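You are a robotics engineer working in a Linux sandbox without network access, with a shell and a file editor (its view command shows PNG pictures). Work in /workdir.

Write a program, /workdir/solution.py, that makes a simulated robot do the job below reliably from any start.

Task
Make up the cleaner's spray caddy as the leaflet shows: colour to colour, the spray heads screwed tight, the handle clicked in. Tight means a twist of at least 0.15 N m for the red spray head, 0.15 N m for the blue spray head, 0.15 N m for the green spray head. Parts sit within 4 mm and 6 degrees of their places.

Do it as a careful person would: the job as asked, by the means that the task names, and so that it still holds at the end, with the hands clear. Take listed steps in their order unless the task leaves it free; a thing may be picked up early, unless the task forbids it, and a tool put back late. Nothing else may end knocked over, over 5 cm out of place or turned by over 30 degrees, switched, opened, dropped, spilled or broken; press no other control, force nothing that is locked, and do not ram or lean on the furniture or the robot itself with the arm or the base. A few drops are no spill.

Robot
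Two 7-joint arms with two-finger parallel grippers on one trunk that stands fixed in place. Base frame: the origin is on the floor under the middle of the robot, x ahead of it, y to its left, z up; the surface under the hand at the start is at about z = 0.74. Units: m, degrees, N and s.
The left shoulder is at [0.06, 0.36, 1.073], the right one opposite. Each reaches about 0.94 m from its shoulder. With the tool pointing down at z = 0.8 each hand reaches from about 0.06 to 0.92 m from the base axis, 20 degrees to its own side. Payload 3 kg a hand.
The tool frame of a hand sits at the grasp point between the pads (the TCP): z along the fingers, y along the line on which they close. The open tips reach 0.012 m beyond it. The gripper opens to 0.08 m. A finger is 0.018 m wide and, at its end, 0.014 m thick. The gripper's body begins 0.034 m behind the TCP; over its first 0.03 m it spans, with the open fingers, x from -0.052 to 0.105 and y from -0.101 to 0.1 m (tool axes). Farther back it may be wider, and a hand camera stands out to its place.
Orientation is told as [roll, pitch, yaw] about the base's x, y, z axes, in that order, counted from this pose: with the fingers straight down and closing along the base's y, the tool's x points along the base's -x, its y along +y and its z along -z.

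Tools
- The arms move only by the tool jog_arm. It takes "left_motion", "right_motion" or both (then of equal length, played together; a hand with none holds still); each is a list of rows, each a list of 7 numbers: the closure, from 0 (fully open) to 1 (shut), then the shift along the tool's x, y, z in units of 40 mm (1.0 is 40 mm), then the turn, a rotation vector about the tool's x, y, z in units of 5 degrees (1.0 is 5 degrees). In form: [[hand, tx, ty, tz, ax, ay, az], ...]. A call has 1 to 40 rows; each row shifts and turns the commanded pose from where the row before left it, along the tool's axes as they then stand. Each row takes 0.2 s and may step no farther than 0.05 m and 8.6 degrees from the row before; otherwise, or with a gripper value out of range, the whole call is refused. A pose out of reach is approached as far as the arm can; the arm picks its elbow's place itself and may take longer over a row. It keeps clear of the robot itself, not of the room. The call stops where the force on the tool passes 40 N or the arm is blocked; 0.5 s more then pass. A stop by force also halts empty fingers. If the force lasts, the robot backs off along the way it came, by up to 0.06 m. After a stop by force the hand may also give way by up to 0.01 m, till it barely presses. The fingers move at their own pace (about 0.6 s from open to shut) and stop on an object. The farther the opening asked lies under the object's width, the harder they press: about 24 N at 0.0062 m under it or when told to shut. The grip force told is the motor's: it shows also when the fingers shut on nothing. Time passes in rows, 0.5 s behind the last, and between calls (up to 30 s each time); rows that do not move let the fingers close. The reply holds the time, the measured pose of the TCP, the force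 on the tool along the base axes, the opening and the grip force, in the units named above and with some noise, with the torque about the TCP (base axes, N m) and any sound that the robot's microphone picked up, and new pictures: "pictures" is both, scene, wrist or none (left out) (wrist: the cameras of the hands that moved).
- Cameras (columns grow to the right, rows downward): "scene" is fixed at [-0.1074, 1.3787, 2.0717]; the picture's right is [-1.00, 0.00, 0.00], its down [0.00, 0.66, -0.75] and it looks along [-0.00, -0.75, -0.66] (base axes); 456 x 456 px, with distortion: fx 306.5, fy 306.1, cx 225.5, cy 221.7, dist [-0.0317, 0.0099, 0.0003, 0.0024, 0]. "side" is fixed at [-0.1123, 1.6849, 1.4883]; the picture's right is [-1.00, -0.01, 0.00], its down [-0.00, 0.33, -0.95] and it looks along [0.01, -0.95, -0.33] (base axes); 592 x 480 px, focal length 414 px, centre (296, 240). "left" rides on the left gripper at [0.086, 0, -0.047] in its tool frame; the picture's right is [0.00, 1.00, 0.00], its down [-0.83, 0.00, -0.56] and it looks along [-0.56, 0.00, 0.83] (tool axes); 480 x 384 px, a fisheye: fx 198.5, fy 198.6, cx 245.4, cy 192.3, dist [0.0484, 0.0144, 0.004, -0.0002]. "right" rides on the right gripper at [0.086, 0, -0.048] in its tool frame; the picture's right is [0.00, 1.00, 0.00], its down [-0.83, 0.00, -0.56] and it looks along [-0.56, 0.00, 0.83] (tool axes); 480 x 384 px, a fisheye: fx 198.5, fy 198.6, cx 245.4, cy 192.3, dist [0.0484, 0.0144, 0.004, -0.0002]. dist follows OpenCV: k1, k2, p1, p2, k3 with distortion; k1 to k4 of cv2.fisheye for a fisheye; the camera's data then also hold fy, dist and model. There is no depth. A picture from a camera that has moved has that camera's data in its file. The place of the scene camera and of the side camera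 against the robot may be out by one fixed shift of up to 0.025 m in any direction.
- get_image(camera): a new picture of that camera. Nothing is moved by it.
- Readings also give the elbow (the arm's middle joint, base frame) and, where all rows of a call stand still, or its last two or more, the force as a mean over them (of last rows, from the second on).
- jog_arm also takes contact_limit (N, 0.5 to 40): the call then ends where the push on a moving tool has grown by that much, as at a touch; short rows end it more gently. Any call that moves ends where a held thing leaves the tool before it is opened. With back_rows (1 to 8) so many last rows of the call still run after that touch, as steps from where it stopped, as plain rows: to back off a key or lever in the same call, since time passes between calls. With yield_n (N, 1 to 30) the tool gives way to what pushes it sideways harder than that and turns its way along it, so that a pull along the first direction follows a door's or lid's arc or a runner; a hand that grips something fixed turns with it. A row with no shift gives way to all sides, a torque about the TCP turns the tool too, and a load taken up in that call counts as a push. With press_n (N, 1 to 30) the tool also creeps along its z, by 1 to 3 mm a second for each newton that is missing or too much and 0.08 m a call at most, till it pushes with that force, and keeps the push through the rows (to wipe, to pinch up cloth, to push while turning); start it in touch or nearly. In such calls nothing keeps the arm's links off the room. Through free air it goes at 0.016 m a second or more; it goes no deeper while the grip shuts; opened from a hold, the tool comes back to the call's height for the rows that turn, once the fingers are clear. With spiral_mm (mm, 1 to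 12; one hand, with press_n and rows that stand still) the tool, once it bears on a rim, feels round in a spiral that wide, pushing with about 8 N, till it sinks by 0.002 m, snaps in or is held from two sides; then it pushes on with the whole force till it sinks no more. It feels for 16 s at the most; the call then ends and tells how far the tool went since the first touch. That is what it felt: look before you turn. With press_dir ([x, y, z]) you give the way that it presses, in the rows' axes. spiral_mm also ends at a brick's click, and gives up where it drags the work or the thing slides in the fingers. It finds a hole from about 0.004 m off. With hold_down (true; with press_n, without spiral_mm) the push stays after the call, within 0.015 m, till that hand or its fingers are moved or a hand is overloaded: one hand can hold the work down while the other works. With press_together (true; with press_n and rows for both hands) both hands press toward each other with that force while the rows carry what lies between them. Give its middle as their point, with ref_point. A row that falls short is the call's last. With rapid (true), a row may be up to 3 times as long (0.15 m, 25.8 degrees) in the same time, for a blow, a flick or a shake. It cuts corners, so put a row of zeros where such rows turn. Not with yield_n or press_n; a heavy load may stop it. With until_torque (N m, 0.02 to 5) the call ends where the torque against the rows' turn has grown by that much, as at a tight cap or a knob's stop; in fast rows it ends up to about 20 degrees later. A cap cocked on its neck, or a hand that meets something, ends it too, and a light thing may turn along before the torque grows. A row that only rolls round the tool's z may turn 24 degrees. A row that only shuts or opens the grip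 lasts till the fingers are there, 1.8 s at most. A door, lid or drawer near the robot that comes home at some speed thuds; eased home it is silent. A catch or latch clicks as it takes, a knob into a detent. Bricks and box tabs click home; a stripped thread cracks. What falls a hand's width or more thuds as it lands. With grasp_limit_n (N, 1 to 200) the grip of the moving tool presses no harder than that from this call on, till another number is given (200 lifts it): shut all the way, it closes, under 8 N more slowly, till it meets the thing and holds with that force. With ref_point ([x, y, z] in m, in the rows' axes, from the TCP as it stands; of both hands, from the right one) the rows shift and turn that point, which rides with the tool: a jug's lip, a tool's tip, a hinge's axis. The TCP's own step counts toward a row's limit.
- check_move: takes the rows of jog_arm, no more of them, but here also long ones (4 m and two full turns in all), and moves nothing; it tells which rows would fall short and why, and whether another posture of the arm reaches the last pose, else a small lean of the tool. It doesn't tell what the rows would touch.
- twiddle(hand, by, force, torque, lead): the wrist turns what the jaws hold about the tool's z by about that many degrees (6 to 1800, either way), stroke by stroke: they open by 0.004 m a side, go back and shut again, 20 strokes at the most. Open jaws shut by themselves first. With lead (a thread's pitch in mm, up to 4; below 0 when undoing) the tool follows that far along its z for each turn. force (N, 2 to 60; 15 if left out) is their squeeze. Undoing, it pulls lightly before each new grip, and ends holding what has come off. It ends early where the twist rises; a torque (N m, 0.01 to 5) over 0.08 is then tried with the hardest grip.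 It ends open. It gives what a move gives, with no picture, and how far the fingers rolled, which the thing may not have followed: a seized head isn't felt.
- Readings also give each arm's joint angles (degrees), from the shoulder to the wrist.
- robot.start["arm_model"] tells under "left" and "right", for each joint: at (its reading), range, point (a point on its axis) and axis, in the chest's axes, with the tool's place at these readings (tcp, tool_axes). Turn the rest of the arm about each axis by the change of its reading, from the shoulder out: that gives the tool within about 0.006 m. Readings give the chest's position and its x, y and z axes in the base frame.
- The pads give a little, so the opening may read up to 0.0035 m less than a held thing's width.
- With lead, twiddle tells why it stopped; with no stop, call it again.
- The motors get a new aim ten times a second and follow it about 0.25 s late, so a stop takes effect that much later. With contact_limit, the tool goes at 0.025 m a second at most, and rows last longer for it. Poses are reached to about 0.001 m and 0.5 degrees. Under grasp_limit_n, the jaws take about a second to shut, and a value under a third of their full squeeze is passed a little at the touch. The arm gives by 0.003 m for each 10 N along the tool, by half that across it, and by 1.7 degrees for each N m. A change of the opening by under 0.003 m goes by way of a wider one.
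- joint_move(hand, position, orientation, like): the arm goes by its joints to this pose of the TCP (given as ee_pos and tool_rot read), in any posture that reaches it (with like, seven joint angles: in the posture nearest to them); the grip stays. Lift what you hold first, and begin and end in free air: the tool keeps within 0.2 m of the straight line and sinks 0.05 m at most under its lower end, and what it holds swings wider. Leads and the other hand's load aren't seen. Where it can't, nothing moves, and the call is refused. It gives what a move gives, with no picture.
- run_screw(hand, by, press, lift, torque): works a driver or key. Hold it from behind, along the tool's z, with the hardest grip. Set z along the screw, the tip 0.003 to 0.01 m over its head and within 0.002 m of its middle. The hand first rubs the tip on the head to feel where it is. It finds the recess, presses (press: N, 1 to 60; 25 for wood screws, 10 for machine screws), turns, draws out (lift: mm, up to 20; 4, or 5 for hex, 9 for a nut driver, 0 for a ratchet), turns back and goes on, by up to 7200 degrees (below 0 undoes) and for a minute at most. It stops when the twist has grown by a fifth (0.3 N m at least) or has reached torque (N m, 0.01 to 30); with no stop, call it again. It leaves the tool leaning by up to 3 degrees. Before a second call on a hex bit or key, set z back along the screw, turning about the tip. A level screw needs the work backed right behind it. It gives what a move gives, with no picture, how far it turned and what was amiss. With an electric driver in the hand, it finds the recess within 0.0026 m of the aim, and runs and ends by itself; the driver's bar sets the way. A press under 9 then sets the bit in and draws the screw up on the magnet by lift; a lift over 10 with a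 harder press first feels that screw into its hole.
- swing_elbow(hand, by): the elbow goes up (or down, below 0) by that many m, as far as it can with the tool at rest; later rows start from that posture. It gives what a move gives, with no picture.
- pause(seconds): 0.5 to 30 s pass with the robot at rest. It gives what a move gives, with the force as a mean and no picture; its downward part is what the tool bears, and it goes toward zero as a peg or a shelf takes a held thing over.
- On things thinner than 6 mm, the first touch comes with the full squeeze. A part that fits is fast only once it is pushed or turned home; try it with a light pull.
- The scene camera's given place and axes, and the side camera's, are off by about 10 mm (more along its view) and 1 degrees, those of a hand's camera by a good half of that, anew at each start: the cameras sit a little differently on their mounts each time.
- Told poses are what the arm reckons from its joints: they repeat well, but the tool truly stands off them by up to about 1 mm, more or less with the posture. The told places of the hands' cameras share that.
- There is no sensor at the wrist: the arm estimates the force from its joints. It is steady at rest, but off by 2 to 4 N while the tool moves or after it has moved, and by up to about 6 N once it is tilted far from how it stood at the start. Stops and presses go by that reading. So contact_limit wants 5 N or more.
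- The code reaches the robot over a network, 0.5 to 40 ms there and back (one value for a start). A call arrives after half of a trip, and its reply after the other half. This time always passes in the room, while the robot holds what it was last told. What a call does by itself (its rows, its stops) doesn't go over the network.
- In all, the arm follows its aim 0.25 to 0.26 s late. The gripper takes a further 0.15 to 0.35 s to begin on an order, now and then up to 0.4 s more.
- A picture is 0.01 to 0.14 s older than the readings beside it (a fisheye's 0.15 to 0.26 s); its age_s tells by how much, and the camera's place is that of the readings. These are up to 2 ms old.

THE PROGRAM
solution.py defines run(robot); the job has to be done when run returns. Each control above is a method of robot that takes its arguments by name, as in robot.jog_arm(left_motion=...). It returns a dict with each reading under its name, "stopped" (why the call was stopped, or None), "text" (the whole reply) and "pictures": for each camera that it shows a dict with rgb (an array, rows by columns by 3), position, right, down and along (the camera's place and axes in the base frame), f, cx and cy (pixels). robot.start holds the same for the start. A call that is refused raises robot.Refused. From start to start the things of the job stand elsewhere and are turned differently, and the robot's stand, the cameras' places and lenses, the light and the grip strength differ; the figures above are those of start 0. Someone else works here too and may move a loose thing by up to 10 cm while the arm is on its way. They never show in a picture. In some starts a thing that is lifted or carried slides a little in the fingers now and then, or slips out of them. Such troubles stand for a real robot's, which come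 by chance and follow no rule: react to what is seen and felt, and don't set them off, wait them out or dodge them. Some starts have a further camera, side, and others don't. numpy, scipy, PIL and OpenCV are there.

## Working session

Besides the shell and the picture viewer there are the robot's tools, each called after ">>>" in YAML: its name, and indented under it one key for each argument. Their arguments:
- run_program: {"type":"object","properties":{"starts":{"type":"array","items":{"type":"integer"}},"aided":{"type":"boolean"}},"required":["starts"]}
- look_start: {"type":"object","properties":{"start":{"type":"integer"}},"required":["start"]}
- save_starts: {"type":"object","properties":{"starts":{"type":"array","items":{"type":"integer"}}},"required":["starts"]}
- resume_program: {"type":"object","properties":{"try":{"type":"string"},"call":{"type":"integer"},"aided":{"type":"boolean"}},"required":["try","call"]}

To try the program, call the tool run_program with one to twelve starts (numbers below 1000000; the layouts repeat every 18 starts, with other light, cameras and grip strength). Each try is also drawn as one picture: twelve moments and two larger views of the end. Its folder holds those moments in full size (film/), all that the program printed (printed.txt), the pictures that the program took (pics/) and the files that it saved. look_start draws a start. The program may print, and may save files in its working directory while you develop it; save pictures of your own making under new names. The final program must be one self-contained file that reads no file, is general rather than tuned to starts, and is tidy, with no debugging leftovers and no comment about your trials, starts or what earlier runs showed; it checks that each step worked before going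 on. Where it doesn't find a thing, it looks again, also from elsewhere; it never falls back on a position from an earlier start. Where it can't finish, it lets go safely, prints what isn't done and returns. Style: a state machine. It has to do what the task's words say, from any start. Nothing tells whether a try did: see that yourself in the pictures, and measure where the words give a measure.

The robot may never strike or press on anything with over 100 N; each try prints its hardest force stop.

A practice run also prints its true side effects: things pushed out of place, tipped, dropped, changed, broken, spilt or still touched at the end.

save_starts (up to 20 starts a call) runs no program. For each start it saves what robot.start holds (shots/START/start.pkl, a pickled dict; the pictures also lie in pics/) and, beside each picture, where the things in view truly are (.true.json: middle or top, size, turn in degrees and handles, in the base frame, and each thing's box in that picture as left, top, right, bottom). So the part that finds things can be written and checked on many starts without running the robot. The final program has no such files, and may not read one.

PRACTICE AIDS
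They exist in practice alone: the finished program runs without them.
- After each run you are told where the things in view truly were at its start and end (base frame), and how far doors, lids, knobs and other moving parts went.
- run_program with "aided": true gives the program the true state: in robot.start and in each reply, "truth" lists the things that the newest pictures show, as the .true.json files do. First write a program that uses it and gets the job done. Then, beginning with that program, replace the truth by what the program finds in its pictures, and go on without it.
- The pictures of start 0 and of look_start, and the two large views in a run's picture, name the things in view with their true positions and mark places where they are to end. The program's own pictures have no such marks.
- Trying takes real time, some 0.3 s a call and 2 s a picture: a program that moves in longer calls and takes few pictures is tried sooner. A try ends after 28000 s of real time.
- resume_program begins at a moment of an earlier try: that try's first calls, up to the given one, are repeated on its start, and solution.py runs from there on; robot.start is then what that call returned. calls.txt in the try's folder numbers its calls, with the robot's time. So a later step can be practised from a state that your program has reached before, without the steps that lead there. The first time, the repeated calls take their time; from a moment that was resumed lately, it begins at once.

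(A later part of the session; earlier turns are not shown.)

```bash
cd /workdir/dev; cat src/20_vision.py src/30_search.py
```

```text
# ------------------------------------------------------------------------------------ vision

FAINT = ("pale", None)  # paints that hardly stand out from the table
GAMMA = 2.2
FIELD_OF_VIEW = 1.1  # radians from the camera's axis


def ramp(value, low, high):
    return np.clip((value - low) / (high - low), 0, 1)


def likeness(paint, colours):
    """How much colours look like a paint, from 0 to 1. The table's colour is (1, 1, 1)."""
    red, green, blue = np.moveaxis(np.log(np.maximum(colours, 0) + 0.06), -1, 0)
    light = colours.max(axis=-1)
    if paint == "red":
        return ramp(red - green + 0.6 * (blue - green) * (blue < green), 0.2, 0.45)
    if paint == "green":
        return ramp(np.minimum(green - red, 2 * (green - blue)), 0.1, 0.32)
    if paint == "blue":
        return ramp(np.minimum(blue - red, 2 * (blue - green)), 0.33, 0.6)
    if paint == "yellow":
        return ramp(green - blue - np.abs(red - green), 0.35, 0.65) * ramp(light, 0.35, 0.55)
    if paint == "brown":
        return ramp(red - blue, 0.55, 0.85) * ramp(np.abs(red - green - 0.42), 0.25, 0.15)
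    plain = ramp(np.abs(red - green), 0.3, 0.15)
    if paint == "grey":
        return plain * ramp(light, 0.95, 0.8) * ramp(np.abs(blue - red - 0.22), 0.19, 0.11)
    plain *= ramp(np.abs(blue - red), 0.5, 0.3)
    if paint in ("black", "dark"):
        return plain * ramp(light, 0.55, 0.38)
    return plain * ramp(light, 0.35, 0.55)


class Thing:
    """A shape at a pose, which is None while the thing has not been found."""

    def __init__(self, name, shape, pose=None):
        self.name, self.shape, self.pose = name, shape, pose

    def at(self, pose):
        return Thing(self.name, self.shape, pose)

    @property
    def middle(self):
        return carry(self.pose, self.shape.middle)

    @property
    def lean(self):
        return angle_between(self.pose[:3, 2], Z)

    @property
    def shows_from(self):
        """The height below which a rack may hide the thing."""
        return TABLE + self.shape.rack if self.shape.rack and self.lean < 20 else 0.0

    def distance(self, points):
        return self.shape.distance(carry(inverse(self.pose), points))

    def hides(self, eye, points):
        sight = unit(points - eye)
        near = np.linalg.norm(np.cross(sight, self.middle - eye), axis=1) < self.shape.radius
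        if near.any():
            near[near] = behind(self.shape.solids, self.pose, eye, points[near])
        return near


def behind(solids, pose, eye, points):
    """Which points the solids at this pose hide from the eye."""
    rays = (points - eye) @ pose[:3, :3]
    origin = carry(inverse(pose), eye)
    return np.any([solid.hit(origin, rays) < 0.99 for solid in solids], axis=0)


class View:
    """A picture of a hand's fisheye camera, with the hand as it stood."""

    def __init__(self, picture, arm):
        self.arm, self.tool = arm, arm.pose
        self.told = shift(picture["position"])
        self.told[:3, :3] = np.c_[picture["right"], picture["down"], picture["along"]]
        self.focal = np.array([picture["f"], picture["fy"]])
        self.centre = np.array([picture["cx"], picture["cy"]])
        self.lens = np.r_[picture["dist"][::-1], 1]
        rgb = np.asarray(picture["rgb"], np.float32)
        self.size = np.array(rgb.shape[1::-1])
        self.hand = hand_solids(round(arm.opening / MM))
        self.mask_hand()
        seen = rgb[self.open_field][::7]
        low, high = np.percentile(seen.min(axis=1), (60, 90))
        white = np.median(seen[(seen.min(axis=1) >= low) & (seen.min(axis=1) <= high)], axis=0)
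        self.colours = rgb / np.maximum(white, 1)

    def mask_hand(self):
        """Mark the pixels that the gripper's body leaves free, and those that the fingers do too."""
        self.field = np.zeros(self.size[::-1], np.uint8)
        radius = self.focal[0] * FIELD_OF_VIEW * np.polyval(self.lens, FIELD_OF_VIEW ** 2)
        cv2.circle(self.field, self.centre.astype(int), int(radius), 1, -1)
        cv2.rectangle(self.field, (0, 0), self.size - 1, 0, 5)
        self.field[self.silhouette(self.hand[4:5], self.tool, 3)] = 0
        self.open_field = (self.field > 0) & ~self.silhouette(self.hand[:4], self.tool, 3)

    @property
    def camera(self):
        return self.told @ self.arm.mount

    @property
    def eye(self):
        return self.camera[:3, 3]

    def project(self, points):
        local = carry(inverse(self.camera), points)
        radius = np.sqrt(local[..., 0] ** 2 + local[..., 1] ** 2) + 1e-12
        angle = np.minimum(np.arctan2(radius, local[..., 2]), 1.6)
        scale = angle * np.polyval(self.lens, angle ** 2) / radius
        return self.centre + self.focal * local[..., :2] * scale[..., None]

    def silhouette(self, solids, pose, margin):
        mask = np.zeros(self.size[::-1], np.uint8)
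        for solid in solids:
            points = carry(pose, solid.outline(carry(inverse(pose), self.eye))[0])
            if len(points) > 2:
                pixels = self.project(points)
                around = pixels - self.project(points.mean(axis=0))
                cv2.fillPoly(mask, [pixels[np.argsort(heading(around.T))].round().astype(np.int32)], 1)
        return cv2.dilate(mask, None, iterations=margin) > 0

    def read(self, image, pixels):
        """An image's values at the nearest pixels."""
        columns, rows = ((pixels[..., i] + 0.5).clip(0, self.size[i] - 1).astype(int) for i in (0, 1))
        return image[..., rows, columns]

    def sample(self, pixels):
        """Colours between the pixels."""
        if not pixels.size:
            return np.zeros((*pixels.shape[:-1], 3))
        grid = pixels.reshape(len(pixels), -1, 2).astype(np.float32)
        colours = cv2.remap(self.colours, grid, None, cv2.INTER_CUBIC, borderMode=cv2.BORDER_REPLICATE)
        return colours.reshape(*pixels.shape[:-1], 3)

    def sees(self, points, others=()):
        seen = self.read(self.field, self.project(points)) > 0
        seen[seen] = ~behind(self.hand[:4], self.tool, self.eye, points[seen])
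        for other in others:
            seen[seen] = ~other.hides(self.eye, points[seen])
        return seen

    def outlines(self, thing, others):
        """For each piece of a thing: its paint, its outline where in sight, and the way out."""
        shape = thing.shape
        eye = carry(inverse(thing.pose), self.eye)
        for piece in shape.solids + shape.patches:
            points, outward = piece.outline(eye)
            free = np.ones(len(points), bool)
            for solid in shape.solids:
                if solid is piece:
                    continue
                if solid.paint == piece.paint:
                    free &= np.isinf(solid.hit(eye, points + MM * outward - eye))
                free &= solid.hit(eye, points - eye) > 0.99
            points, outward = carry(thing.pose, points[free]), outward[free] @ thing.pose[:3, :3].T
            seen = self.sees(points, others) & (points[:, 2] > thing.shows_from)
            if seen.any():
                yield piece.paint, points[seen], outward[seen]

    def edges(self, paint, points, outward, reach):
        """Look for a paint's edge within `reach` pixels of outline points.

        Returns how far out it lies (pixels), how plain it is (0 to 1), and by how many pixels
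        the outline goes out for each m that its point moves.
        """
        pixels = self.project(points)
        slopes = (self.project(points[:, None] + 1e-5 * np.eye(3)) - pixels[:, None]) / 1e-5
        along = np.einsum("ni,nij->nj", np.cross(points - self.eye, outward), slopes)
        normal = unit(along[:, ::-1] * (1, -1))
        steps = np.arange(-reach - 2, reach + 3)
        line = pixels[:, None] + steps[:, None] * normal[:, None]
        outer, inner = (self.sample(line + side * normal[:, None]).clip(0) for side in (0.8, -0.8))
        strength = np.linalg.norm(outer ** GAMMA - inner ** GAMMA, axis=-1)
        before, here, after = strength[:, 1:-3], strength[:, 2:-2], strength[:, 3:-1]
        change = (outer - inner)[:, 2:-2]
        contrast = np.linalg.norm(change, axis=-1)
        if paint == "dark":
            fitting = ramp(change.mean(axis=-1), 0.01, 0.08)
        elif paint in FAINT:
            fitting = 0.5 * ramp(contrast, 0.04, 0.2)
        else:
            inside = likeness(paint, self.sample(line))
            fitting = ramp(inside[:, :-4] - inside[:, 4:], 0.05, 0.6) * ramp(contrast, 0.02, 0.2)
        merit = (here >= before) * (here > after) * fitting
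        rank = merit * np.sqrt(contrast) * np.exp(-0.5 * (steps[2:-2] / reach) ** 2)
        best = np.arange(len(points)), rank.argmax(axis=1)
        bend = np.minimum((before - 2 * here + after)[best], -1e-6)
        offset = best[1] - reach + np.clip(0.5 * (before - after)[best] / bend, -0.5, 0.5)
        return offset, merit[best], np.einsum("nij,nj->ni", slopes, normal)

    def measure(self, thing, others, reach):
        """All outline points of a thing with what `edges` finds for them; None if out of sight."""
        found = [(points, np.full(len(points), paint not in FAINT), *self.edges(paint, points, outward, reach))
                 for paint, points, outward in self.outlines(thing, others)]
        return [np.concatenate(column) for column in zip(*found)] or None


def twist(amounts):
    return shift(amounts[:3] * MM) @ turn(amounts[3:])


def twist_slopes(frame, points, slopes):
    """Slopes against a point's motion, as slopes against a twist (mm, degrees) of a frame."""
    moments = np.cross(points - frame[:3, 3], slopes)
    return np.c_[slopes @ frame[:3, :3] * MM, np.radians(moments @ frame[:3, :3])]


ARM_ERROR = np.array([0.4, 0.4, 0.4, 0.1, 0.1, 0.1])
MOUNT_ERROR = np.array([5, 5, 9, 0.6, 0.6, 0.6])


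def fit(thing, views, freedom, others=(), reaches=(6, 4, 3, 2, 2), frame=None, arms=()):
    """Move a thing till its outline lies on the edges in the views. Returns the share that does.

    `freedom` tells how far it may shift (mm) along and turn about the axes of `frame` (unless
    given: the base's axes at its middle). The camera mounts of `arms` are fitted along with it.
    """
    frame = shift(thing.middle) if frame is None else frame
    start = inverse(frame) @ thing.pose
    mounts = [arm.mount for arm in arms]
    stiffness = np.diag(np.concatenate([freedom, *[MOUNT_ERROR] * len(arms)]).clip(1e-3) ** -2.0)
    amounts = np.zeros(len(stiffness))
    share = 0.0
    for reach in reaches:
        systems = []
        for view in views:
            measured = view.measure(thing, others, reach)
            if measured:
                points, bold, offset, merit, slopes = measured
                matrix = np.hstack([twist_slopes(frame, points, slopes)] + [
                    -twist_slopes(view.camera, points, slopes) * (arm is view.arm) for arm in arms])
                slack = twist_slopes(view.tool, points, slopes) * ARM_ERROR
                leeway = bold * np.maximum(1.2, 0.8 * MM * np.linalg.norm(slopes, axis=1))
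                systems.append((matrix, slack, offset, merit, leeway, np.zeros(6)))
        if not systems:
            return 0.0
        step = np.zeros(len(amounts))
        for scale in (0.6 * reach, 0.35 * reach, 0.25 * reach):
            normal, pull = stiffness.copy(), -stiffness @ amounts
            for matrix, slack, offset, merit, _, error in systems:
                rest = offset - matrix @ step
                weight = merit / (1 + ((rest - slack @ error) / scale) ** 2) ** 2
                give = np.linalg.solve(np.eye(6) + slack.T * weight @ slack, slack.T * weight)
                error[:] = give @ rest
                weighted = matrix.T * weight - matrix.T * weight @ slack @ give
                normal += weighted @ matrix
                pull += weighted @ offset
            step = np.linalg.solve(normal, pull)
        amounts += step
        thing.pose = frame @ twist(amounts[:6]) @ start
        for arm, mount, change in zip(arms, mounts, amounts[6:].reshape(-1, 6)):
            arm.mount = mount @ twist(change)
        met = np.concatenate([
            ((merit > 0.15) & (np.abs(offset - matrix @ step - slack @ error) < leeway))[leeway > 0]
            for matrix, slack, offset, merit, leeway, error in systems])
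        share = met.sum() / (len(met) + 10)
    return share


# ------------------------------------------------------------------------------------ search

SEARCH_AREA = ((0.22, 1.05), (-0.6, 0.6))
ON_TABLE = np.array([10, 10, 0, 0, 0, 10])
GOOD_MATCH, SURE_MATCH = 0.6, 0.9


def lattice(*axes):
    return np.stack(np.meshgrid(*axes, indexing="ij"), axis=-1)


class Evidence:
    """What the views say for and against a paint at points, leaving out what is known."""

    def __init__(self, paint, views, others):
        self.maps = {}
        for view in views:
            alike = likeness(paint, view.colours)
            yes, no = alike * view.open_field, (1 - alike) * view.open_field
            if paint == "black":  # the robot and the floor are dark too, but far bigger
                blobs, _ = ndimage.label(cv2.dilate(alike, None) > 0.3)
                cores = cv2.erode((blobs > 0).astype(np.uint8), None, iterations=14) > 0
                yes[np.isin(blobs, blobs[cores])] = no[np.isin(blobs, blobs[cores])] = 0
            for other in others:
                shape = other.shape
                no[view.silhouette(shape.solids, other.pose, 1)] *= 0.4
                same = [piece for piece in shape.solids + shape.patches
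                        if paint in (shape.key, piece.paint) or (paint, piece.paint) == ("black", "grey")]
                yes[view.silhouette(same, other.pose, 2)] = 0
            self.maps[view] = np.array([yes, no], np.float32)

    def spots(self, shape, upright, count):
        """The places where most of the paint is, at the heights where the shape would have it."""
        pitch = 8 * MM
        painted = shape.skin[shape.paints == shape.key, 2]
        low, high = np.percentile(painted, (40, 99)) if upright else (pitch, 0.08)
        points = lattice(*(np.arange(*span, pitch) for span in SEARCH_AREA),
                         TABLE + np.arange(high, low - MM, -pitch))
        yes, no = sum(view.read(maps, view.project(points)) for view, maps in self.maps.items())
        density = ndimage.gaussian_filter((yes / (yes + no + 1)) ** 3, max(1, shape.radius / 0.06))
        peaks = (density == ndimage.maximum_filter(density, (7, 7, 21))) & (density > 0.003)
        return points[peaks][np.argsort(-density[peaks])[:count]]

    def cover(self, views, points, normals):
        """For each row of points on a surface, how much of the paint is seen there."""
        yes, no = sum(view.read(self.maps[view], view.project(points))
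                      * (normals @ unit(view.eye - points[0, 0])).clip(0) for view in views).mean(axis=-1)
        return yes / (yes + no + 0.05)


def nearest_views(views, point, count, others=()):
    seeing = [view for view in views if view.sees(point[None], others)[0]]
    return sorted(seeing, key=lambda view: np.linalg.norm(view.eye - point))[:count]


def spread_out(points, count):
    """The indices of so many points, far from one another."""
    chosen, distance = [0], np.inf
    while len(chosen) < count:
        distance = np.minimum(distance, np.linalg.norm(points - points[chosen[-1]], axis=1))
        chosen.append(distance.argmax())
    return chosen


def guesses(shape, rest, spot, evidence):
    """Rough poses of a shape in one rest near a spot, each with its cover, the likeliest first."""
    views = nearest_views(evidence.maps, spot, 8)
    if not views:
        return []
    normals = shape.normals @ rest[:3, :3].T
    painted, pale = (np.flatnonzero((shape.paints == paint) & (normals[:, 2] > -0.5))
                     for paint in (shape.key, "pale"))
    centre = carry(rest, shape.skin[painted]).mean(axis=0) * (1, 1, 0)
    points = carry(rest, shape.skin) - centre
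    painted, pale = painted[spread_out(points[painted], 60)], pale[len(pale) % 40::40]
    span = (shape.period or 1) if rest is shape.rests[0] else 360
    leads = np.array([(*spot[:2], TABLE, yaw) for yaw in range(0, span, 45)])
    spread = np.array([0.25 * shape.radius, 0.25 * shape.radius, 8 * MM, 20])
    random = np.random.default_rng(0)
    for tries in (400, 300, 200, 150, 100, 100, 100):
        noise = random.normal(size=(len(leads), tries // len(leads), 4)) * spread
        noise[:, 0] = 0
        trials = (leads[:, None] + noise).reshape(-1, 4)
        trials[:, :2] = trials[:, :2].clip(spot[:2] - 0.5 * shape.radius, spot[:2] + 0.5 * shape.radius)
        trials[:, 2] = trials[:, 2].clip(TABLE)
        turns = Rotation.from_euler("z", -trials[:, 3:], degrees=True).as_matrix()
        cover = sum(weight * evidence.cover(views, points[some] @ turns + trials[:, None, :3],
                                            normals[some] @ turns)
                    for weight, some in ((1, painted), (-len(pale) / 50, pale)) if len(some))
        cover -= 1.5 * (trials[:, 2] - TABLE)
        kept = []
        while len(kept) < (6 if tries > 200 else 3) and cover.max() > -1:
            best = cover.argmax()
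            kept.append((cover[best], trials[best]))
            cover[np.abs(wrap((trials[:, 3] - trials[best, 3]) * 360 / span)) <= 30 * 360 / span] = -1
        leads = np.array([trial for _, trial in kept])
        spread *= 0.65
    return [(share, shift(trial[:3]) @ turn(trial[3] * Z) @ shift(-centre) @ rest)
            for share, trial in kept if share > kept[0][0] - 0.1]


def paint_samples(thing, views, others):
    """How much a thing's key paint shows at each of the points where it should."""
    painted = thing.shape.paints == thing.shape.key
    points = carry(thing.pose, thing.shape.skin[painted])
    normals = thing.shape.normals[painted] @ thing.pose[:3, :3].T
    found = []
    for view in views:
        facing = ((unit(view.eye - points) * normals).sum(axis=1) > 0.3) & (points[:, 2] > thing.shows_from)
        seen = points[facing][view.sees(points[facing] + MM * normals[facing], [thing, *others])]
        found += likeness(thing.shape.key, view.sample(view.project(seen))).tolist()
    return found


def has_gone(thing, view, others):
    samples = paint_samples(thing, [view], others)
    return len(samples) > 40 and np.mean(samples) < 0.25


def match(thing, views, others, outline_share):
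    """How well the views bear out a thing at its pose, from 0 to 1."""
    samples = paint_samples(thing, views, others)
    return min(1, outline_share / 0.8) * min(1, sum(samples) / (len(samples) + 3) / 0.5)


def refine(thing, views, others):
    """Fit a thing closely to views from several sides, and say how well it matches."""
    shape = thing.shape
    share = fit(thing, views, [8, 8, 8, 4, 4, 8], others, (8, 6, 4, 3, 2))
    for rest in shape.rests:
        tilt = swing(thing.pose[:3, :3] @ rest[2, :3], Z)
        level = turn(tilt, thing.middle) @ thing.pose
        gap = carry(level, shape.corners)[:, 2].min() - TABLE
        if np.linalg.norm(tilt) < 4 and abs(gap) < 3 * MM and not thing.shows_from:
            thing.pose = shift(-gap * Z) @ level
            share = fit(thing, views, [3, 3, 0.3, 0, 0, 3], others, (3, 2))
    return match(thing, views, others, share)


def candidates(shape, views, others, hint):
    """Poses worth a closer look: the hint, then upright ones, then all others."""
    if hint is not None:
        yield hint
    evidence = Evidence(shape.key, views, others)
    for upright, rests in ((True, shape.rests[:1]), (False, shape.rests[1:])):
        rough = [guess for spot in evidence.spots(shape, upright, 8) for rest in rests
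                 for guess in guesses(shape, rest, spot, evidence)]
        yield from (pose for cover, pose in sorted(rough, key=lambda guess: -guess[0])[:12] if cover > 0.2)


def search(thing, views, others, hint=None):
    """Look for a thing all over the views. Returns the best match and its pose."""
    best = 0.0, None
    for pose in candidates(thing.shape, views, others, hint):
        trial = thing.at(pose)
        near = nearest_views(views, trial.middle, 6, others)
        score = refine(trial, near, others) if len(near) > 1 else 0.0
        if score > best[0]:
            best = score, trial.pose
        if score > SURE_MATCH:
            break
    return best


def calibrate(caddy, views, arms):
    """Find the caddy together with how the cameras sit on the hands. Returns how well it matches."""
    evidence = Evidence(CADDY.key, views, ())
    rough = [guess for spot in evidence.spots(CADDY, True, 2)
             for guess in guesses(CADDY, CADDY.rests[0], spot, evidence)]
    if not rough:
        return 0.0
    _, pose = max(rough, key=lambda guess: guess[0])
    results = []
    for half_turn in (0, 180):
        caddy.pose = shift([*pose[:2, 3], TABLE]) @ turn((heading(pose[:3, 0]) + half_turn) * Z)
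        for arm in arms:
            arm.mount = np.eye(4)
        share = fit(caddy, views, [20, 20, 0.3, 0, 0, 10], (), (14, 10, 6, 4, 3, 2, 2), arms=arms)
        results.append((share, caddy.pose, [arm.mount for arm in arms]))
    share, caddy.pose, mounts = max(results, key=lambda result: result[0])
    for arm, mount in zip(arms, mounts):
        arm.mount = mount
    for view in views:
        view.mask_hand()
    return match(caddy, views, (), share)


def unexplained(view, things):
    """The pixels that show neither the hand nor one of the things."""
    pixels = view.open_field.copy()
    for thing in things:
        pixels &= ~view.silhouette(thing.shape.solids, thing.pose, 2)
    return pixels


def table_masks(view):
    """The pixels that have another colour than the table, that have its colour, and that surely
    show it, as they lie in a wide, even stretch."""
    colours = cv2.GaussianBlur(view.colours, None, 1.0)
    light = colours.mean(axis=-1)
    plain = (np.ptp(colours, axis=-1) < 0.2 * (light + 0.1)) & (light > 0.45)
    slope = cv2.morphologyEx(light, cv2.MORPH_GRADIENT, np.ones((3, 3)))
    even = plain & (slope < max(0.05, 3 * np.median(slope[view.open_field])))
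    stretches, _ = ndimage.label(ndimage.binary_erosion(even, iterations=2))
    wide = (np.bincount(stretches.ravel()) > 500)[stretches] & (stretches > 0)
    return np.array([~plain, plain, plain & ndimage.binary_dilation(wide, iterations=5)])


def low_clutter(views, things):
    """Points on the other low things: the space on the table through which no table is seen."""
    pitch = 4 * MM
    masks = [table_masks(view) & unexplained(view, things) for view in views]
    points = lattice(*(np.arange(*span, pitch) for span in SEARCH_AREA), TABLE + pitch * np.arange(1, 21))
    filled = np.zeros(points.shape[:3], bool)
    standing = np.ones(points.shape[:2], bool)
    for level in range(points.shape[2]):
        other, plain, table = sum(view.read(mask, view.project(points[standing, level])).astype(int)
                                  for view, mask in zip(views, masks))
        standing[standing] = (plain < 2) | (table < 1) if level else (other >= 3 + plain) & (table < 2)
        filled[..., level] = standing
    return points[filled & ~ndimage.binary_erosion(filled)]


def leaflets(views, things):
    """The leaflets that lean at the back of the table, found where their print agrees in all views."""
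    pitch = 6 * MM
    feet, sides = np.arange(0.65, 1.1, pitch), np.arange(-0.6, 1.0, pitch)
    sheet = carry(LEAFLET_LEAN, lattice(np.arange(0.02, 0.26, pitch), sides, [0])[:, :, 0])
    total, squares, count = np.zeros((3, len(feet), *sheet.shape[:2]))
    for view in views:
        pixels = view.project(sheet + lattice(feet, [0], [TABLE]))
        light = view.read(cv2.GaussianBlur(view.colours.mean(axis=-1), None, 1.5), pixels)
        seen = ndimage.minimum_filter1d(view.read(unexplained(view, things), pixels), 5)
        ink = seen * np.tanh(10 * (light - ndimage.uniform_filter1d(light, 5)))
        total, squares, count = total + ink, squares + ink ** 2, count + seen
    agreement = (total ** 2 - squares - 0.2 * (squares + 0.02 * count) * (count - 1)) / (count ** 2 + 4)
    agreement = agreement.sum(axis=1).clip(-0.5, 1.5)
    offsets = np.arange(-37, 38)
    found = []
    for _ in range(2):
        sums = [sum(np.roll(agreement, (round(offset * np.radians(yaw)), -offset), (0, 1))
                    for offset in offsets) for yaw in range(-8, 9)]
        yaw, foot, side = np.unravel_index(np.argmax(sums), np.shape(sums))
        if np.max(sums) > 14:
            pose = shift([feet[foot], sides[side], TABLE]) @ turn((yaw - 8) * Z)
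            found.append(Thing("leaflet", LEAFLET, pose))
            agreement[:, np.abs(sides - sides[side]) < 0.26] = -100
    return found
```

```bash
cd /workdir/dev; cat src/40_arm.py src/50_plan.py
```

```text
# -------------------------------------------------------------------------------------- arms

FULL_OPENING = 0.08
UPPER_ARM, FOREARM, WRIST_OFFSET, HAND_LENGTH = 0.3266, 0.3928, 0.088, 0.207
LONGEST_STRETCH = 0.712
WIDEST_ROLL = 152
SETTLE_ROWS = 4
OUT_OF_REACH = "a pose was out of reach"

Posture = namedtuple("Posture", "stretch roll elbow wrist")
Load = namedtuple("Load", "thing grasp grip origin")  # grip: the thing's pose in the tool's frame


class Arm:
    """One arm with its gripper and camera. `aim` is the pose that the motors were last told."""

    def __init__(self, robot, side, readings):
        self.robot, self.side, self.readings = robot, side, readings
        self.outward = 1 if side == "left" else -1
        self.shoulder = np.add(readings["chest position"], readings["arm_model"][side]["point"][0])
        self.parking = tool_pose([0.36, 0.52 * self.outward, 1.1])
        self.mount = np.eye(4)  # the camera's true pose in the frame of its told pose
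        self.aim = self.pose
        self.closure = float(np.clip(1 - self.opening / FULL_OPENING, 0, 1))
        self.settled = True
        self.load = None
        self.heard = ""
        self.refused = []  # poses that turned out to be beyond the arm

    def reading(self, name):
        return self.readings[f"{self.side}_{name}"]

    @property
    def pose(self):
        roll, pitch, yaw = self.reading("tool_rot")
        return tool_pose(self.reading("ee_pos"), yaw, pitch) @ turn(-roll * X)

    @property
    def opening(self):
        return self.reading("gripper_width")

    @property
    def roll(self):
        return (self.reading("joint angles")[6] + 45) * self.outward

    def posture(self, pose):
        """The arm at a tool pose with its elbow up; roll counts from the last joint's middle."""
        axis = pose[:3, 2]
        flange = pose[:3, 3] - HAND_LENGTH * axis
        offset = across(unit((flange - self.shoulder) * (1, 1, 0)), axis)
        for _ in range(3):
            wrist = flange - WRIST_OFFSET * offset
            stretch = np.linalg.norm(wrist - self.shoulder)
            along = (wrist - self.shoulder) / stretch
            out = (UPPER_ARM ** 2 - FOREARM ** 2 + stretch ** 2) / (2 * stretch)
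            up = np.sqrt(max(UPPER_ARM ** 2 - out ** 2, 0))
            elbow = self.shoulder + out * along + up * across(Z, along)
            forearm = unit(wrist - elbow)
            offset = across(forearm - 0.215 * across(Z, forearm) + 0.3 * offset, axis)
        roll = np.degrees(np.arctan2(np.cross(offset, pose[:3, 0]) @ axis, -offset @ pose[:3, 0]))
        return Posture(stretch, wrap(roll + 45 * self.outward), elbow, wrist)

    def reaches(self, pose):
        posture = self.posture(pose)
        return (0.25 < posture.stretch < LONGEST_STRETCH and abs(posture.roll) < WIDEST_ROLL
                and not any(np.allclose(pose, other, atol=0.02) for other in self.refused))

    def drawn_in(self, pose, spare=0.0):
        """The pose, moved level towards the shoulder until the arm is long enough for it."""
        step = shift(5 * MM * unit((self.shoulder - pose[:3, 3]) * (1, 1, 0)))
        while self.posture(pose).stretch > LONGEST_STRETCH - spare:
            pose = step @ pose
        return pose

    def coordinates(self, pose):
        """Position, lean and yaw; going straight in these keeps the last joint within range."""
        roll = self.posture(pose).roll
        distance, angle = apart(pose, self.aim)
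        if distance < 0.3 and angle < 20:
            roll = wrap(roll, self.roll)
        lean = swing(-Z, pose[:3, 2])
        about = heading(pose[:3, 3] - self.shoulder) + roll - 45 * self.outward
        return np.r_[pose[:3, 3], lean, wrap(heading(-(turn(-lean) @ pose)[:3, 0]), about)]

    def line(self, start, goal, step=0.045):
        """The poses, one a row, that lead from start to goal."""
        a, b = self.coordinates(start), self.coordinates(goal)
        count = int(max(np.linalg.norm((b - a)[:3]) / step, np.linalg.norm((b - a)[3:]) / 8.4)) + 1
        while True:
            poses = [shift(c[:3]) @ turn(c[3:6]) @ turn(c[6] * Z) @ FINGERS_DOWN
                     for c in np.linspace(a, b, count + 1)]
            if all(apart(p, q)[1] < 8.5 for p, q in zip(poses, poses[1:])):
                return poses[1:]
            count += 1

    def rows(self, poses):
        steps = [inverse(a) @ b for a, b in zip([self.aim, *poses], poses)]
        return [np.r_[self.closure, step[:3, 3] / 0.04, rotation_of(step) / 5].round(7).tolist()
                for step in steps]

    def call(self, control, **arguments):
        try:
            reply = getattr(self.robot, control)(**arguments)
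        except self.robot.Refused as refusal:
            raise Trouble(f"{control} was refused: {refusal}") from refusal
        self.readings.update(reply)
        self.heard += str(reply.get("heard") or "")
        return reply

    def jog(self, poses, **limits):
        """Go through the poses. Returns why the arm stopped short, or None."""
        self.settled = False
        for first in range(0, len(poses), 40):
            some = poses[first:first + 40]
            reply = self.call("jog_arm", **{f"{self.side}_motion": self.rows(some)}, **limits)
            if reply["stopped"] or "approached as far as" in reply["text"]:
                self.aim = self.pose
                return reply["stopped"] or OUT_OF_REACH
            self.aim = some[-1]
        return None

    def follow(self, poses, settle=False):
        """Go through the poses in free air."""
        stopped = self.jog(poses + poses[-1:] * (SETTLE_ROWS if settle else 0))
        distance, angle = apart(self.pose, poses[-1])
        if distance > 1.3 * MM or angle > 0.7:
            self.aim = self.pose
        self.check_load()
        if distance > 6 * MM or angle > 3:
            if stopped == OUT_OF_REACH:
                self.refused.append(poses[-1])
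            raise Trouble(f"the {self.side} arm did not get there: {stopped or 'it was held back'}")
        self.settled = settle

    def raise_elbow(self):
        """The elbow drifts as the hand moves about; the plans count on its being up."""
        sag = self.posture(self.aim).elbow[2] - self.reading("elbow")[2]
        if sag > 0.025:
            with contextlib.suppress(Trouble):
                self.call("swing_elbow", hand=self.side, by=float(sag))

    def move(self, goal, step=0.02, settle=False):
        self.follow(self.line(self.aim, goal, step), settle)

    def push(self, offset, force, step=2 * MM):
        """Go straight and slowly until the tool meets this force. Returns whether it did."""
        start = self.aim
        stopped = self.jog(self.line(start, shift(offset) @ start, step), contact_limit=force)
        if stopped and "row's line" in stopped:
            way = unit(offset)
            self.aim = shift(way * (way @ (self.pose - start)[:3, 3])) @ start
        self.check_load()
        return bool(stopped)

    def set_opening(self, opening):
        closure = float(np.clip(1 - opening / FULL_OPENING, 0, 1))
        if abs(closure - self.closure) > 0.01:
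            self.closure = closure
            self.jog([self.aim] * 3)

    def holds(self):
        return self.load is not None and self.opening > 0.5 * self.load.grasp.width

    def check_load(self):
        if self.load:
            self.load.thing.pose = self.pose @ self.load.grip
            if not self.holds():
                raise Trouble(f"the {self.load.thing.name} has slipped out of the fingers")

    def release(self):
        opening, self.load = self.load.grasp.opening, None
        self.set_opening(opening)

    def accepts(self, *goals):
        """Whether the robot's own check finds the way through these poses within reach."""
        poses = []
        for start, goal in zip([self.aim, *goals], goals):
            poses += self.line(start, goal)[::-1][::5][::-1]
        try:
            reply = self.robot.check_move(**{f"{self.side}_motion": self.rows(poses)})
        except self.robot.Refused:
            return False
        return "fall short" not in reply["text"]

    def look(self):
        if not self.settled:
            self.call("pause", seconds=0.5)
            self.settled = True
        return View(self.robot.get_image(camera=self.side)["pictures"][self.side], self)


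# ---------------------------------------------------------------------------------- planning

APPROACH = 0.055  # the straight way along the fingers into and out of a grasp
HOVER = 0.025  # how high over its hole or the table a thing is lined up
LEAST_GAP, AMPLE_GAP = -MM, 25 * MM  # shapes and clutter are drawn a little too big

Option = namedtuple("Option", "cost pose")
Plan = namedtuple("Plan", "cost arm grasp start end final")


class Grasp:
    """The tool's pose in the frame of the thing that it holds, with a `cost` for using it.

    The jaws come `play` mm wider than the thing and, where room is short, turned by `skew`: they
    square the thing up as they close. `fits` tells whether a thing held so can be put in its
    place, and `slide` how far it is left to slide down its hole by itself.
    """

    def __init__(self, tool, width, cost=0.0, play=16, skew=0, fits=True, slide=0):
        self.tool, self.width, self.cost = tool, width * MM, cost
        self.taking = turn(skew * Z, tool[:3, 3]) @ tool
        self.opening = min((width + play) * MM, FULL_OPENING)
        self.skew, self.fits, self.slide = skew, fits, slide * MM


def grasps(point, closing, width, pitches, short=0, sides=(-90, 90), **kind):
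    """Grasps at a point (mm), pitched to either side about the line on which the jaws close, with
    the camera on either side. The TCP stays `short` mm before the point."""
    return [Grasp(shift(np.multiply(point, MM)) @ turn(pitch * closing)
                  @ tool_pose(short * MM * Z, heading(closing) + side), width, **kind)
            for pitch in np.unique([pitches, np.negative(pitches)]) for side in sides]


def backed_off(tool, distance=APPROACH):
    return tool @ shift(-distance * Z)


def raised(pose, height):
    return shift(height * Z) @ pose


def twins(shape, pose):
    """The poses in which a shape looks the same."""
    return [pose @ turn(angle * Z) for angle in range(0, 360, shape.period or 15)]


class Obstacles:
    """Points on all that the hand and its load have to keep clear of."""

    def __init__(self, things, clutter=np.zeros((0, 3)), wall=np.inf):
        self.wall = wall
        points = np.vstack([clutter, *(carry(thing.pose, thing.shape.cloud) for thing in things)])
        self.points = points[np.argsort(points[:, 2])]
        self.tree = cKDTree(self.points)

    def gap(self, solids, pose):
        """How near solids at a pose come to the points, up to AMPLE_GAP."""

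        def within(points, low, high):
            for axis in range(3):
                values = points[:, axis]
                points = points[(values > low[axis] - AMPLE_GAP) & (values < high[axis] + AMPLE_GAP)]
            return points

        corners = carry(pose, np.vstack([solid.corners for solid in solids]))
        first = np.searchsorted(self.points[:, 2], corners[:, 2].min() - AMPLE_GAP)
        near = carry(inverse(pose), within(self.points[first:], corners.min(axis=0), corners.max(axis=0)))
        if not len(near):
            return AMPLE_GAP
        return min(solid.distance(within(near, *solid.bounds)).min(initial=AMPLE_GAP) for solid in solids)

    def clearance(self, solids, pose):
        """Like `gap`, with the table and the wall counted in."""
        corners = carry(pose, np.vstack([solid.corners for solid in solids]))
        room = min(corners[:, 2].min() - TABLE - 3 * MM, self.wall - corners[:, 0].max())
        return room if room < LEAST_GAP else min(room, self.gap(solids, pose))

    def arm_clearance(self, arm, tool, opening, load=None):
        posture = arm.posture(tool)
        forearm = np.linspace(posture.wrist, posture.elbow, 8)[:4]
        gaps = [min(self.tree.query(forearm, distance_upper_bound=0.1)[0].min(),
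                    forearm[:, 2].min() - TABLE) - 0.065,
                self.clearance(hand_solids(round(opening / MM)), tool)]
        if load:
            gaps.append(self.clearance(load.thing.shape.solids, tool @ load.grip))
        return min(gaps)

    def effort(self, arm, tool, opening, lift):
        """The cost of a grasp or release with the tool here; infinite where it cannot be done."""
        lean = angle_between(tool[:3, 2], -Z)
        ends = [tool, backed_off(tool), raised(tool, lift)]
        if lean > 62 or not all(arm.reaches(pose) for pose in ends):
            return np.inf
        gap = AMPLE_GAP
        for pose in ends + [backed_off(tool, APPROACH / 2)]:
            gap = min(gap, self.arm_clearance(arm, pose, opening))
            if gap < LEAST_GAP:
                return np.inf
        posture = arm.posture(ends[2])
        return (lean / 40 + 7 * MM / (gap - 2 * LEAST_GAP) + posture.stretch + ramp(posture.stretch, 0.68, 0.72)
                + ramp(abs(posture.roll), 130, 160))

    def route(self, arm, goal):
        """The rows of a free way for the hand and its load: straight, or up, across and down."""
        start = arm.aim

        def clearance(pose):
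            return self.arm_clearance(arm, pose, arm.opening, arm.load)

        ends = [(pose[:3, 3], clearance(pose)) for pose in (start, goal)]

        def free(pose):
            needed = min(AMPLE_GAP, *(gap + 0.25 * max(0, np.linalg.norm(pose[:3, 3] - end) - 0.1)
                                      + 0.3 * np.linalg.norm((pose[:3, 3] - end)[:2]) for end, gap in ends))
            return clearance(pose) > needed - 1.5 * MM

        if ends[1][1] > 2 * LEAST_GAP:
            for spare, height in itertools.product((0, 0.04, 0.1), np.arange(0.8, 1.2, 0.04)):
                tops = [arm.drawn_in(raised(pose, max(0, height - pose[2, 3])), spare) for pose in (start, goal)]
                legs = list(zip([start, *tops], [*tops, goal]))
                poses = [pose for leg in legs for pose in arm.line(*leg, step=0.02)]
                if (max(arm.posture(pose).stretch for pose in poses) < LONGEST_STRETCH + 3 * MM
                        and all(free(pose) for pose in poses)):
                    pace = 0.03 if arm.load else 0.045
                    return [pose for a, b in legs if not np.allclose(a, b)
                            for pose in [*arm.line(a, b, pace), b]] or [goal]
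        raise Trouble(f"there is no free way for the {arm.side} hand")

    def free_spots(self, count):
        """Places on the table with room around them, where both arms get to."""
        spots = lattice(np.arange(0.44, 0.7, 0.02), np.arange(-0.15, 0.45, 0.02), [TABLE]).reshape(-1, 3)
        room = self.tree.query(spots)[0]
        worth = np.minimum(room, 0.14) - 0.15 * np.linalg.norm(spots[:, :2] - (0.55, 0.15), axis=1)
        chosen = []
        for index in np.argsort(-worth):
            if room[index] > 0.06 and all(np.linalg.norm(spots[index] - spot) > 0.1 for spot in chosen):
                chosen.append(spots[index])
        return chosen[:count]


def options(part, holds, pose, lift, arms, obstacles, final=False):
    """For each arm and grasp, the best twin of a pose to take the part from or to leave it in."""
    found = {}
    for twin, grasp in itertools.product(twins(part.shape, pose), holds):
        tool = raised(twin @ grasp.tool, grasp.slide) if final else twin @ grasp.taking
        if abs(tool[2, 1]) > 0.5 or tool[2, 2] > 0 or (final and not grasp.fits):
            continue
        for arm in arms:
            cost = obstacles.effort(arm, tool, grasp.opening, lift) + grasp.cost / 2 + abs(tool[2, 1])
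            if cost < found.get((arm, grasp), Option(np.inf, None)).cost:
                found[arm, grasp] = Option(cost, twin)
    return found


def plan_move(part, place, arms, obstacles):
    """The next move of a part: to its place, or else to the table, to be taken anew from there."""
    shape = part.shape
    starts = options(part, part.grasps, part.pose, shape.rack + HOVER, arms, obstacles)
    ends = options(part, part.grasps, place, part.depth + HOVER, arms, obstacles, final=True)

    def plans(final):
        return [Plan(starts[key].cost + ends[key].cost, *key, starts[key].pose, ends[key].pose, final)
                for key in starts if key in ends]

    @lru_cache(maxsize=None)
    def stops():
        easiest = [grasp for _, grasp in sorted(starts, key=lambda key: starts[key].cost)[:6]]
        holds = [grasp for grasp in part.grasps if grasp in easiest or not grasp.cost]
        poses = [shift(spot) @ turn(yaw * Z) @ rest for spot in obstacles.free_spots(2)
                 for yaw in range(0, 360, 45) for rest in shape.rests[bool(shape.rack):3]]
        return [options(part, holds, pose, HOVER, arms, obstacles)
                for pose in poses if obstacles.gap(shape.solids, pose) > 0.01]

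    found = plans(True)
    for enough in (7, 14):
        if not starts or any(plan.cost < enough for plan in found):
            break
        onward, ends = ends, {}
        for stop in stops():
            rest = min((stop[key].cost + onward[key].cost for key in stop if key in onward), default=np.inf)
            for key, option in stop.items():
                if option.cost + rest < ends.get(key, Option(np.inf, None)).cost:
                    ends[key] = Option(option.cost + rest, option.pose)
        found += plans(False)
    if not found:
        raise Trouble(f"no grasp brings the {part.name} to its place")
    return min(found, key=lambda plan: plan.cost)
```

```bash
cd /workdir/dev; cat src/60_kit.py
```

```text
# ----------------------------------------------------------------------------------- the kit

THREAD_PITCH, THREAD_TURN = 3 * MM, 733  # a spray head turns so many degrees till it is tight
NOZZLE_AHEAD = -90  # in the caddy's frame

BOTTLE_GRASPS = grasps((0, 0, 103), X, 52, [0]) + grasps((0, 0, 99), X, 52, [15, 30, 45], short=7)
REFILL_GRASPS = grasps((0, 0, 117), X, 11, [0]) + grasps((0, 0, 114), X, 11, [15, 30, 45], short=6.2)
HEAD_GRASPS = [
    *grasps((0, 0, 49), Y, 24, [0, 15, 30, 40], sides=[-90]),
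    *grasps((0, 0, 49), Y, 24, [0, 15, 30, 40], sides=[90], cost=1.5),
    # by the body, where there is little room
    *(grasp for x, skew in itertools.product((-10, 12, 32), (0, -20, 20, -35, 35))
      for grasp in grasps((x, 0, 50), Y, 24, [0, 20, 35, 45, 52], cost=1 + abs(skew) / 10,
                          play=16 + 0.6 * abs(skew), skew=skew, fits=False)),
    # from end to end, which can stand a lying head up
    *grasps((14, 0, 47), X, 74, [0, 30, 48, 67, 82, 97], short=8, fits=False),
    *grasps((14, 0, 47), X, 74, [15, 38, 43, 112, 120, 128, 136], short=8, cost=0.5, fits=False),
    # by the collar, as it lies
    *(grasp for angle in (-10, 0, 10)
      for grasp in grasps((0, 0, 4), carry(turn(angle * Z), X), 33, [97, 112, 120, 128, 136],
                          short=5, cost=1.5, play=9, fits=False))]
HANDLE_GRASPS = [grasp for side in (-1, 1)
                 for grasp in grasps((45 * side, 0, 136), Y, 17.5, [0, 15, 30])
                 + grasps((55 * side, 0, 95), X, 14, [45], short=14)]
SQUEEGEE_GRASPS = [
    *(grasp for x in (-42, -25, 0, 25, 42)
      for grasp in grasps((x, 0, 97), Y, 8.5, [0, 8, 15, 30], short=5)),
    *(grasp for x in (-42, -15, 15, 42)
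      for grasp in grasps((x, 0, 100), Y, 8.5, [0, 15], short=6, cost=3, slide=18)),
    *grasps((0, 0, 62), X, 22, [45], short=17)]
BRUSH_GRASPS = grasps((0, 0, 121), X, 25, [0, 15, 30]) + grasps((0, 0, 80), X, 16, [45], short=10)
CADDY_GRASPS = grasps((-55, -41, 30), X, 55, [0, 15]) + grasps((55, -41, 30), X, 55, [0, 15])
SCREWING_GRASPS = grasps((0, 0, 49), Y, 24, [0])


class Part(Thing):
    """A thing that goes into the caddy.

    `site` is its pose in the caddy's frame when it has been let down by `depth` into its hole,
    `travel` how much farther its `fastening` takes it, and `onto` the parts that it goes into.
    """

    def __init__(self, name, shape, holds, site, depth, onto=(), fastening=None, travel=0, yaw=0):
        super().__init__(name, shape)
        itself = Obstacles([self.at(np.eye(4))])
        self.grasps = [grasp for grasp in holds
                       if itself.gap(hand_solids(round(grasp.opening / MM)), grasp.taking) > MM]
        self.onto, self.fastening = onto, fastening
        self.site = shift(np.multiply(site, MM)) @ turn(yaw * Z)
        self.depth, self.travel = depth * MM, travel * MM
        self.placed = self.fastened = False
        self.turned = 0.0

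    @property
    def done(self):
        return self.placed and (self.fastened or not self.fastening)


def kit():
    """The parts in the leaflet's order."""
    bottles, refills, heads = [], [], []
    for colour, pocket in POCKETS.items():
        bottles.append(Part(f"{colour} bottle", bottle_shape(colour), BOTTLE_GRASPS, (*pocket, 6), 36))
        refills.append(Part(f"{colour} refill", refill_shape(colour), REFILL_GRASPS, (*pocket, 39), 100,
                            onto=[bottles[-1]]))
        heads.append(Part(f"{colour} spray head", head_shape(colour), HEAD_GRASPS, (*pocket, 131), 24,
                          onto=[bottles[-1], refills[-1]], fastening="thread", travel=6,
                          yaw=NOZZLE_AHEAD + THREAD_TURN))
    return bottles + refills + heads + [
        Part("handle", HANDLE, HANDLE_GRASPS, (*HANDLE_SITE, 12), 30, fastening="catch"),
        Part("squeegee", SQUEEGEE, SQUEEGEE_GRASPS, (*SQUEEGEE_SITE, 6), 36),
        Part("brush", BRUSH, BRUSH_GRASPS, (*BRUSH_SITE, 6), 36)]


class Bench:
    """What is known of the things on the table."""

    def __init__(self):
        self.caddy, self.parts = Thing("caddy", CADDY), kit()
        self.leaflets, self.clutter = [], np.zeros((0, 3))

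    def known(self, *but):
        return [thing for thing in [self.caddy, *self.parts] if thing.pose is not None and thing not in but]

    def obstacles(self, *but):
        wall = min((leaflet.pose[0, 3] for leaflet in self.leaflets), default=np.inf) + LEAFLET_TO_WALL
        return Obstacles(self.known(*but) + self.leaflets, self.clutter, wall)

    def move_caddy(self, pose):
        for part in self.parts:
            if part.placed:
                part.pose = pose @ inverse(self.caddy.pose) @ part.pose
        self.caddy.pose = pose

    def place_of(self, part):
        """Where a part goes: its site, centred on the parts that it goes into."""
        place = self.caddy.pose @ part.site
        if part.onto:
            place[:2, 3] = np.mean([carry(base.pose, base.shape.height * Z) for base in part.onto], axis=0)[:2]
        return place

    def misfit(self, part):
        """How far a part is to the side of and above its final place, and how far it leans."""
        place = self.caddy.pose @ raised(part.site, -part.travel)
        x, y, z = carry(inverse(place) @ part.pose, part.shape.height / 2 * Z)
        return np.hypot(x, y), z - part.shape.height / 2, part.lean

    def sits(self, part):
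        aside, above, lean = self.misfit(part)
        return aside < 3.5 * MM and lean < 5 and -4 * MM < above < 3.5 * MM + part.travel * (not part.fastened)

    def track(self, thing, views, freedom):
        """Fit a thing near where it is thought to be. Returns its pose, or None if it is not there."""
        others, best, needed = self.known(thing), None, 0.0
        for reaches in ((4, 3, 2, 2), (10, 7, 5, 3, 2, 2)):
            trial = thing.at(thing.pose)
            share = fit(trial, views, freedom, others, reaches)
            if share > needed and match(trial, views, others, share) > GOOD_MATCH:
                best, needed = trial.pose, share + 0.05
        return best

    def track_caddy(self, views):
        pose = self.track(self.caddy, views, [10, 10, 0.7, 0, 0, 10])
        if pose is not None:
            self.move_caddy(pose)
        return pose is not None

    def find_caddy(self, views):
        if not self.track_caddy(views):
            score, pose = search(self.caddy, views, [part for part in self.known(self.caddy) if not part.placed])
            if pose is not None:
                self.move_caddy(pose)
            if not self.track_caddy(views):
                raise Trouble("the caddy is not to be seen")

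    def confirm(self, part, views):
        """See whether a part sits in its place, and note that."""
        pose = self.track(part, views, [1.5, 1.5, 6, 1, 1, 5])
        if pose is not None:
            part.pose = pose
        part.placed = pose is not None and self.sits(part)
        part.fastened &= part.placed
        return part.placed

    def review(self, views):
        """Check the parts that are thought to be in, as far as they still show."""
        covered = [part.onto[-1] for part in self.parts if part.placed and part.fastening == "thread"]
        for part in self.known(self.caddy, *covered):
            if part.placed or self.misfit(part)[0] < 0.01:
                self.confirm(part, views)

    def find_parts(self, views):
        """Find all loose parts, and map what else stands on the table."""
        hints = {part: part.pose for part in self.parts if not part.placed}
        for part in hints:
            part.pose = None
        for needed in (SURE_MATCH, GOOD_MATCH):
            for part, hint in hints.items():
                if part.pose is None:
                    score, pose = search(part, views, self.known(), hint)
                    part.pose = pose if score > needed else None
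        self.leaflets = leaflets(views, self.known())
        self.clutter = low_clutter(views, self.known() + self.leaflets)
        for part in hints:
            if part.pose is None:
                raise Trouble(f"the {part.name} is not to be seen")
            part.placed = self.sits(part)

    def strain(self, caddy_pose, arms):
        """By how much the caddy at a pose stands too far off for the work that is left."""
        excess = [-np.inf]
        for part in self.parts:
            if not part.done:
                site = (caddy_pose @ part.site)[:3, 3]
                source = part.middle if part.shape.rack else site  # what cannot stand cannot change hands
                arm = min(arms, key=lambda arm: np.linalg.norm(source - arm.shoulder))
                excess.append(np.linalg.norm((site - arm.shoulder)[:2]) - (0.775 if part.shape.period else 0.82))
        return max(excess)


def plan_pull(bench, arms):
    """The shortest free pull that brings the caddy within reach, or None."""
    caddy = bench.caddy
    around = bench.obstacles(caddy, *(part for part in bench.parts if part.placed))
    for_hand = bench.obstacles(caddy)
    gap = around.gap(CADDY.solids, caddy.pose)
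    pulls = lattice(np.arange(-0.3, 0.01, 0.01), np.arange(-0.2, 0.21, 0.02), [0]).reshape(-1, 3)

    def drawback(pull):
        return max(bench.strain(shift(pull) @ caddy.pose, arms), -0.03) + 0.1 * np.linalg.norm(pull)

    worthwhile = drawback(0 * Z) - 0.015
    for pull in sorted((pull for pull in pulls if drawback(pull) < worthwhile), key=drawback):
        end = shift(pull) @ caddy.pose
        way = np.linspace(0 * pull, pull, 9)
        if any(around.gap(CADDY.solids, shift(step) @ caddy.pose) < min(0.015, gap - MM + 0.1 * np.linalg.norm(step))
               for step in way):
            continue
        plans = [Plan(max(for_hand.effort(arm, shift(step) @ caddy.pose @ grasp.tool, grasp.opening, 0)
                          for step in way), arm, grasp, caddy.pose, end, False)
                 for arm in arms for grasp in CADDY_GRASPS]
        best = min(plans, key=lambda plan: plan.cost)
        if best.cost < np.inf:
            return best
    return None
```

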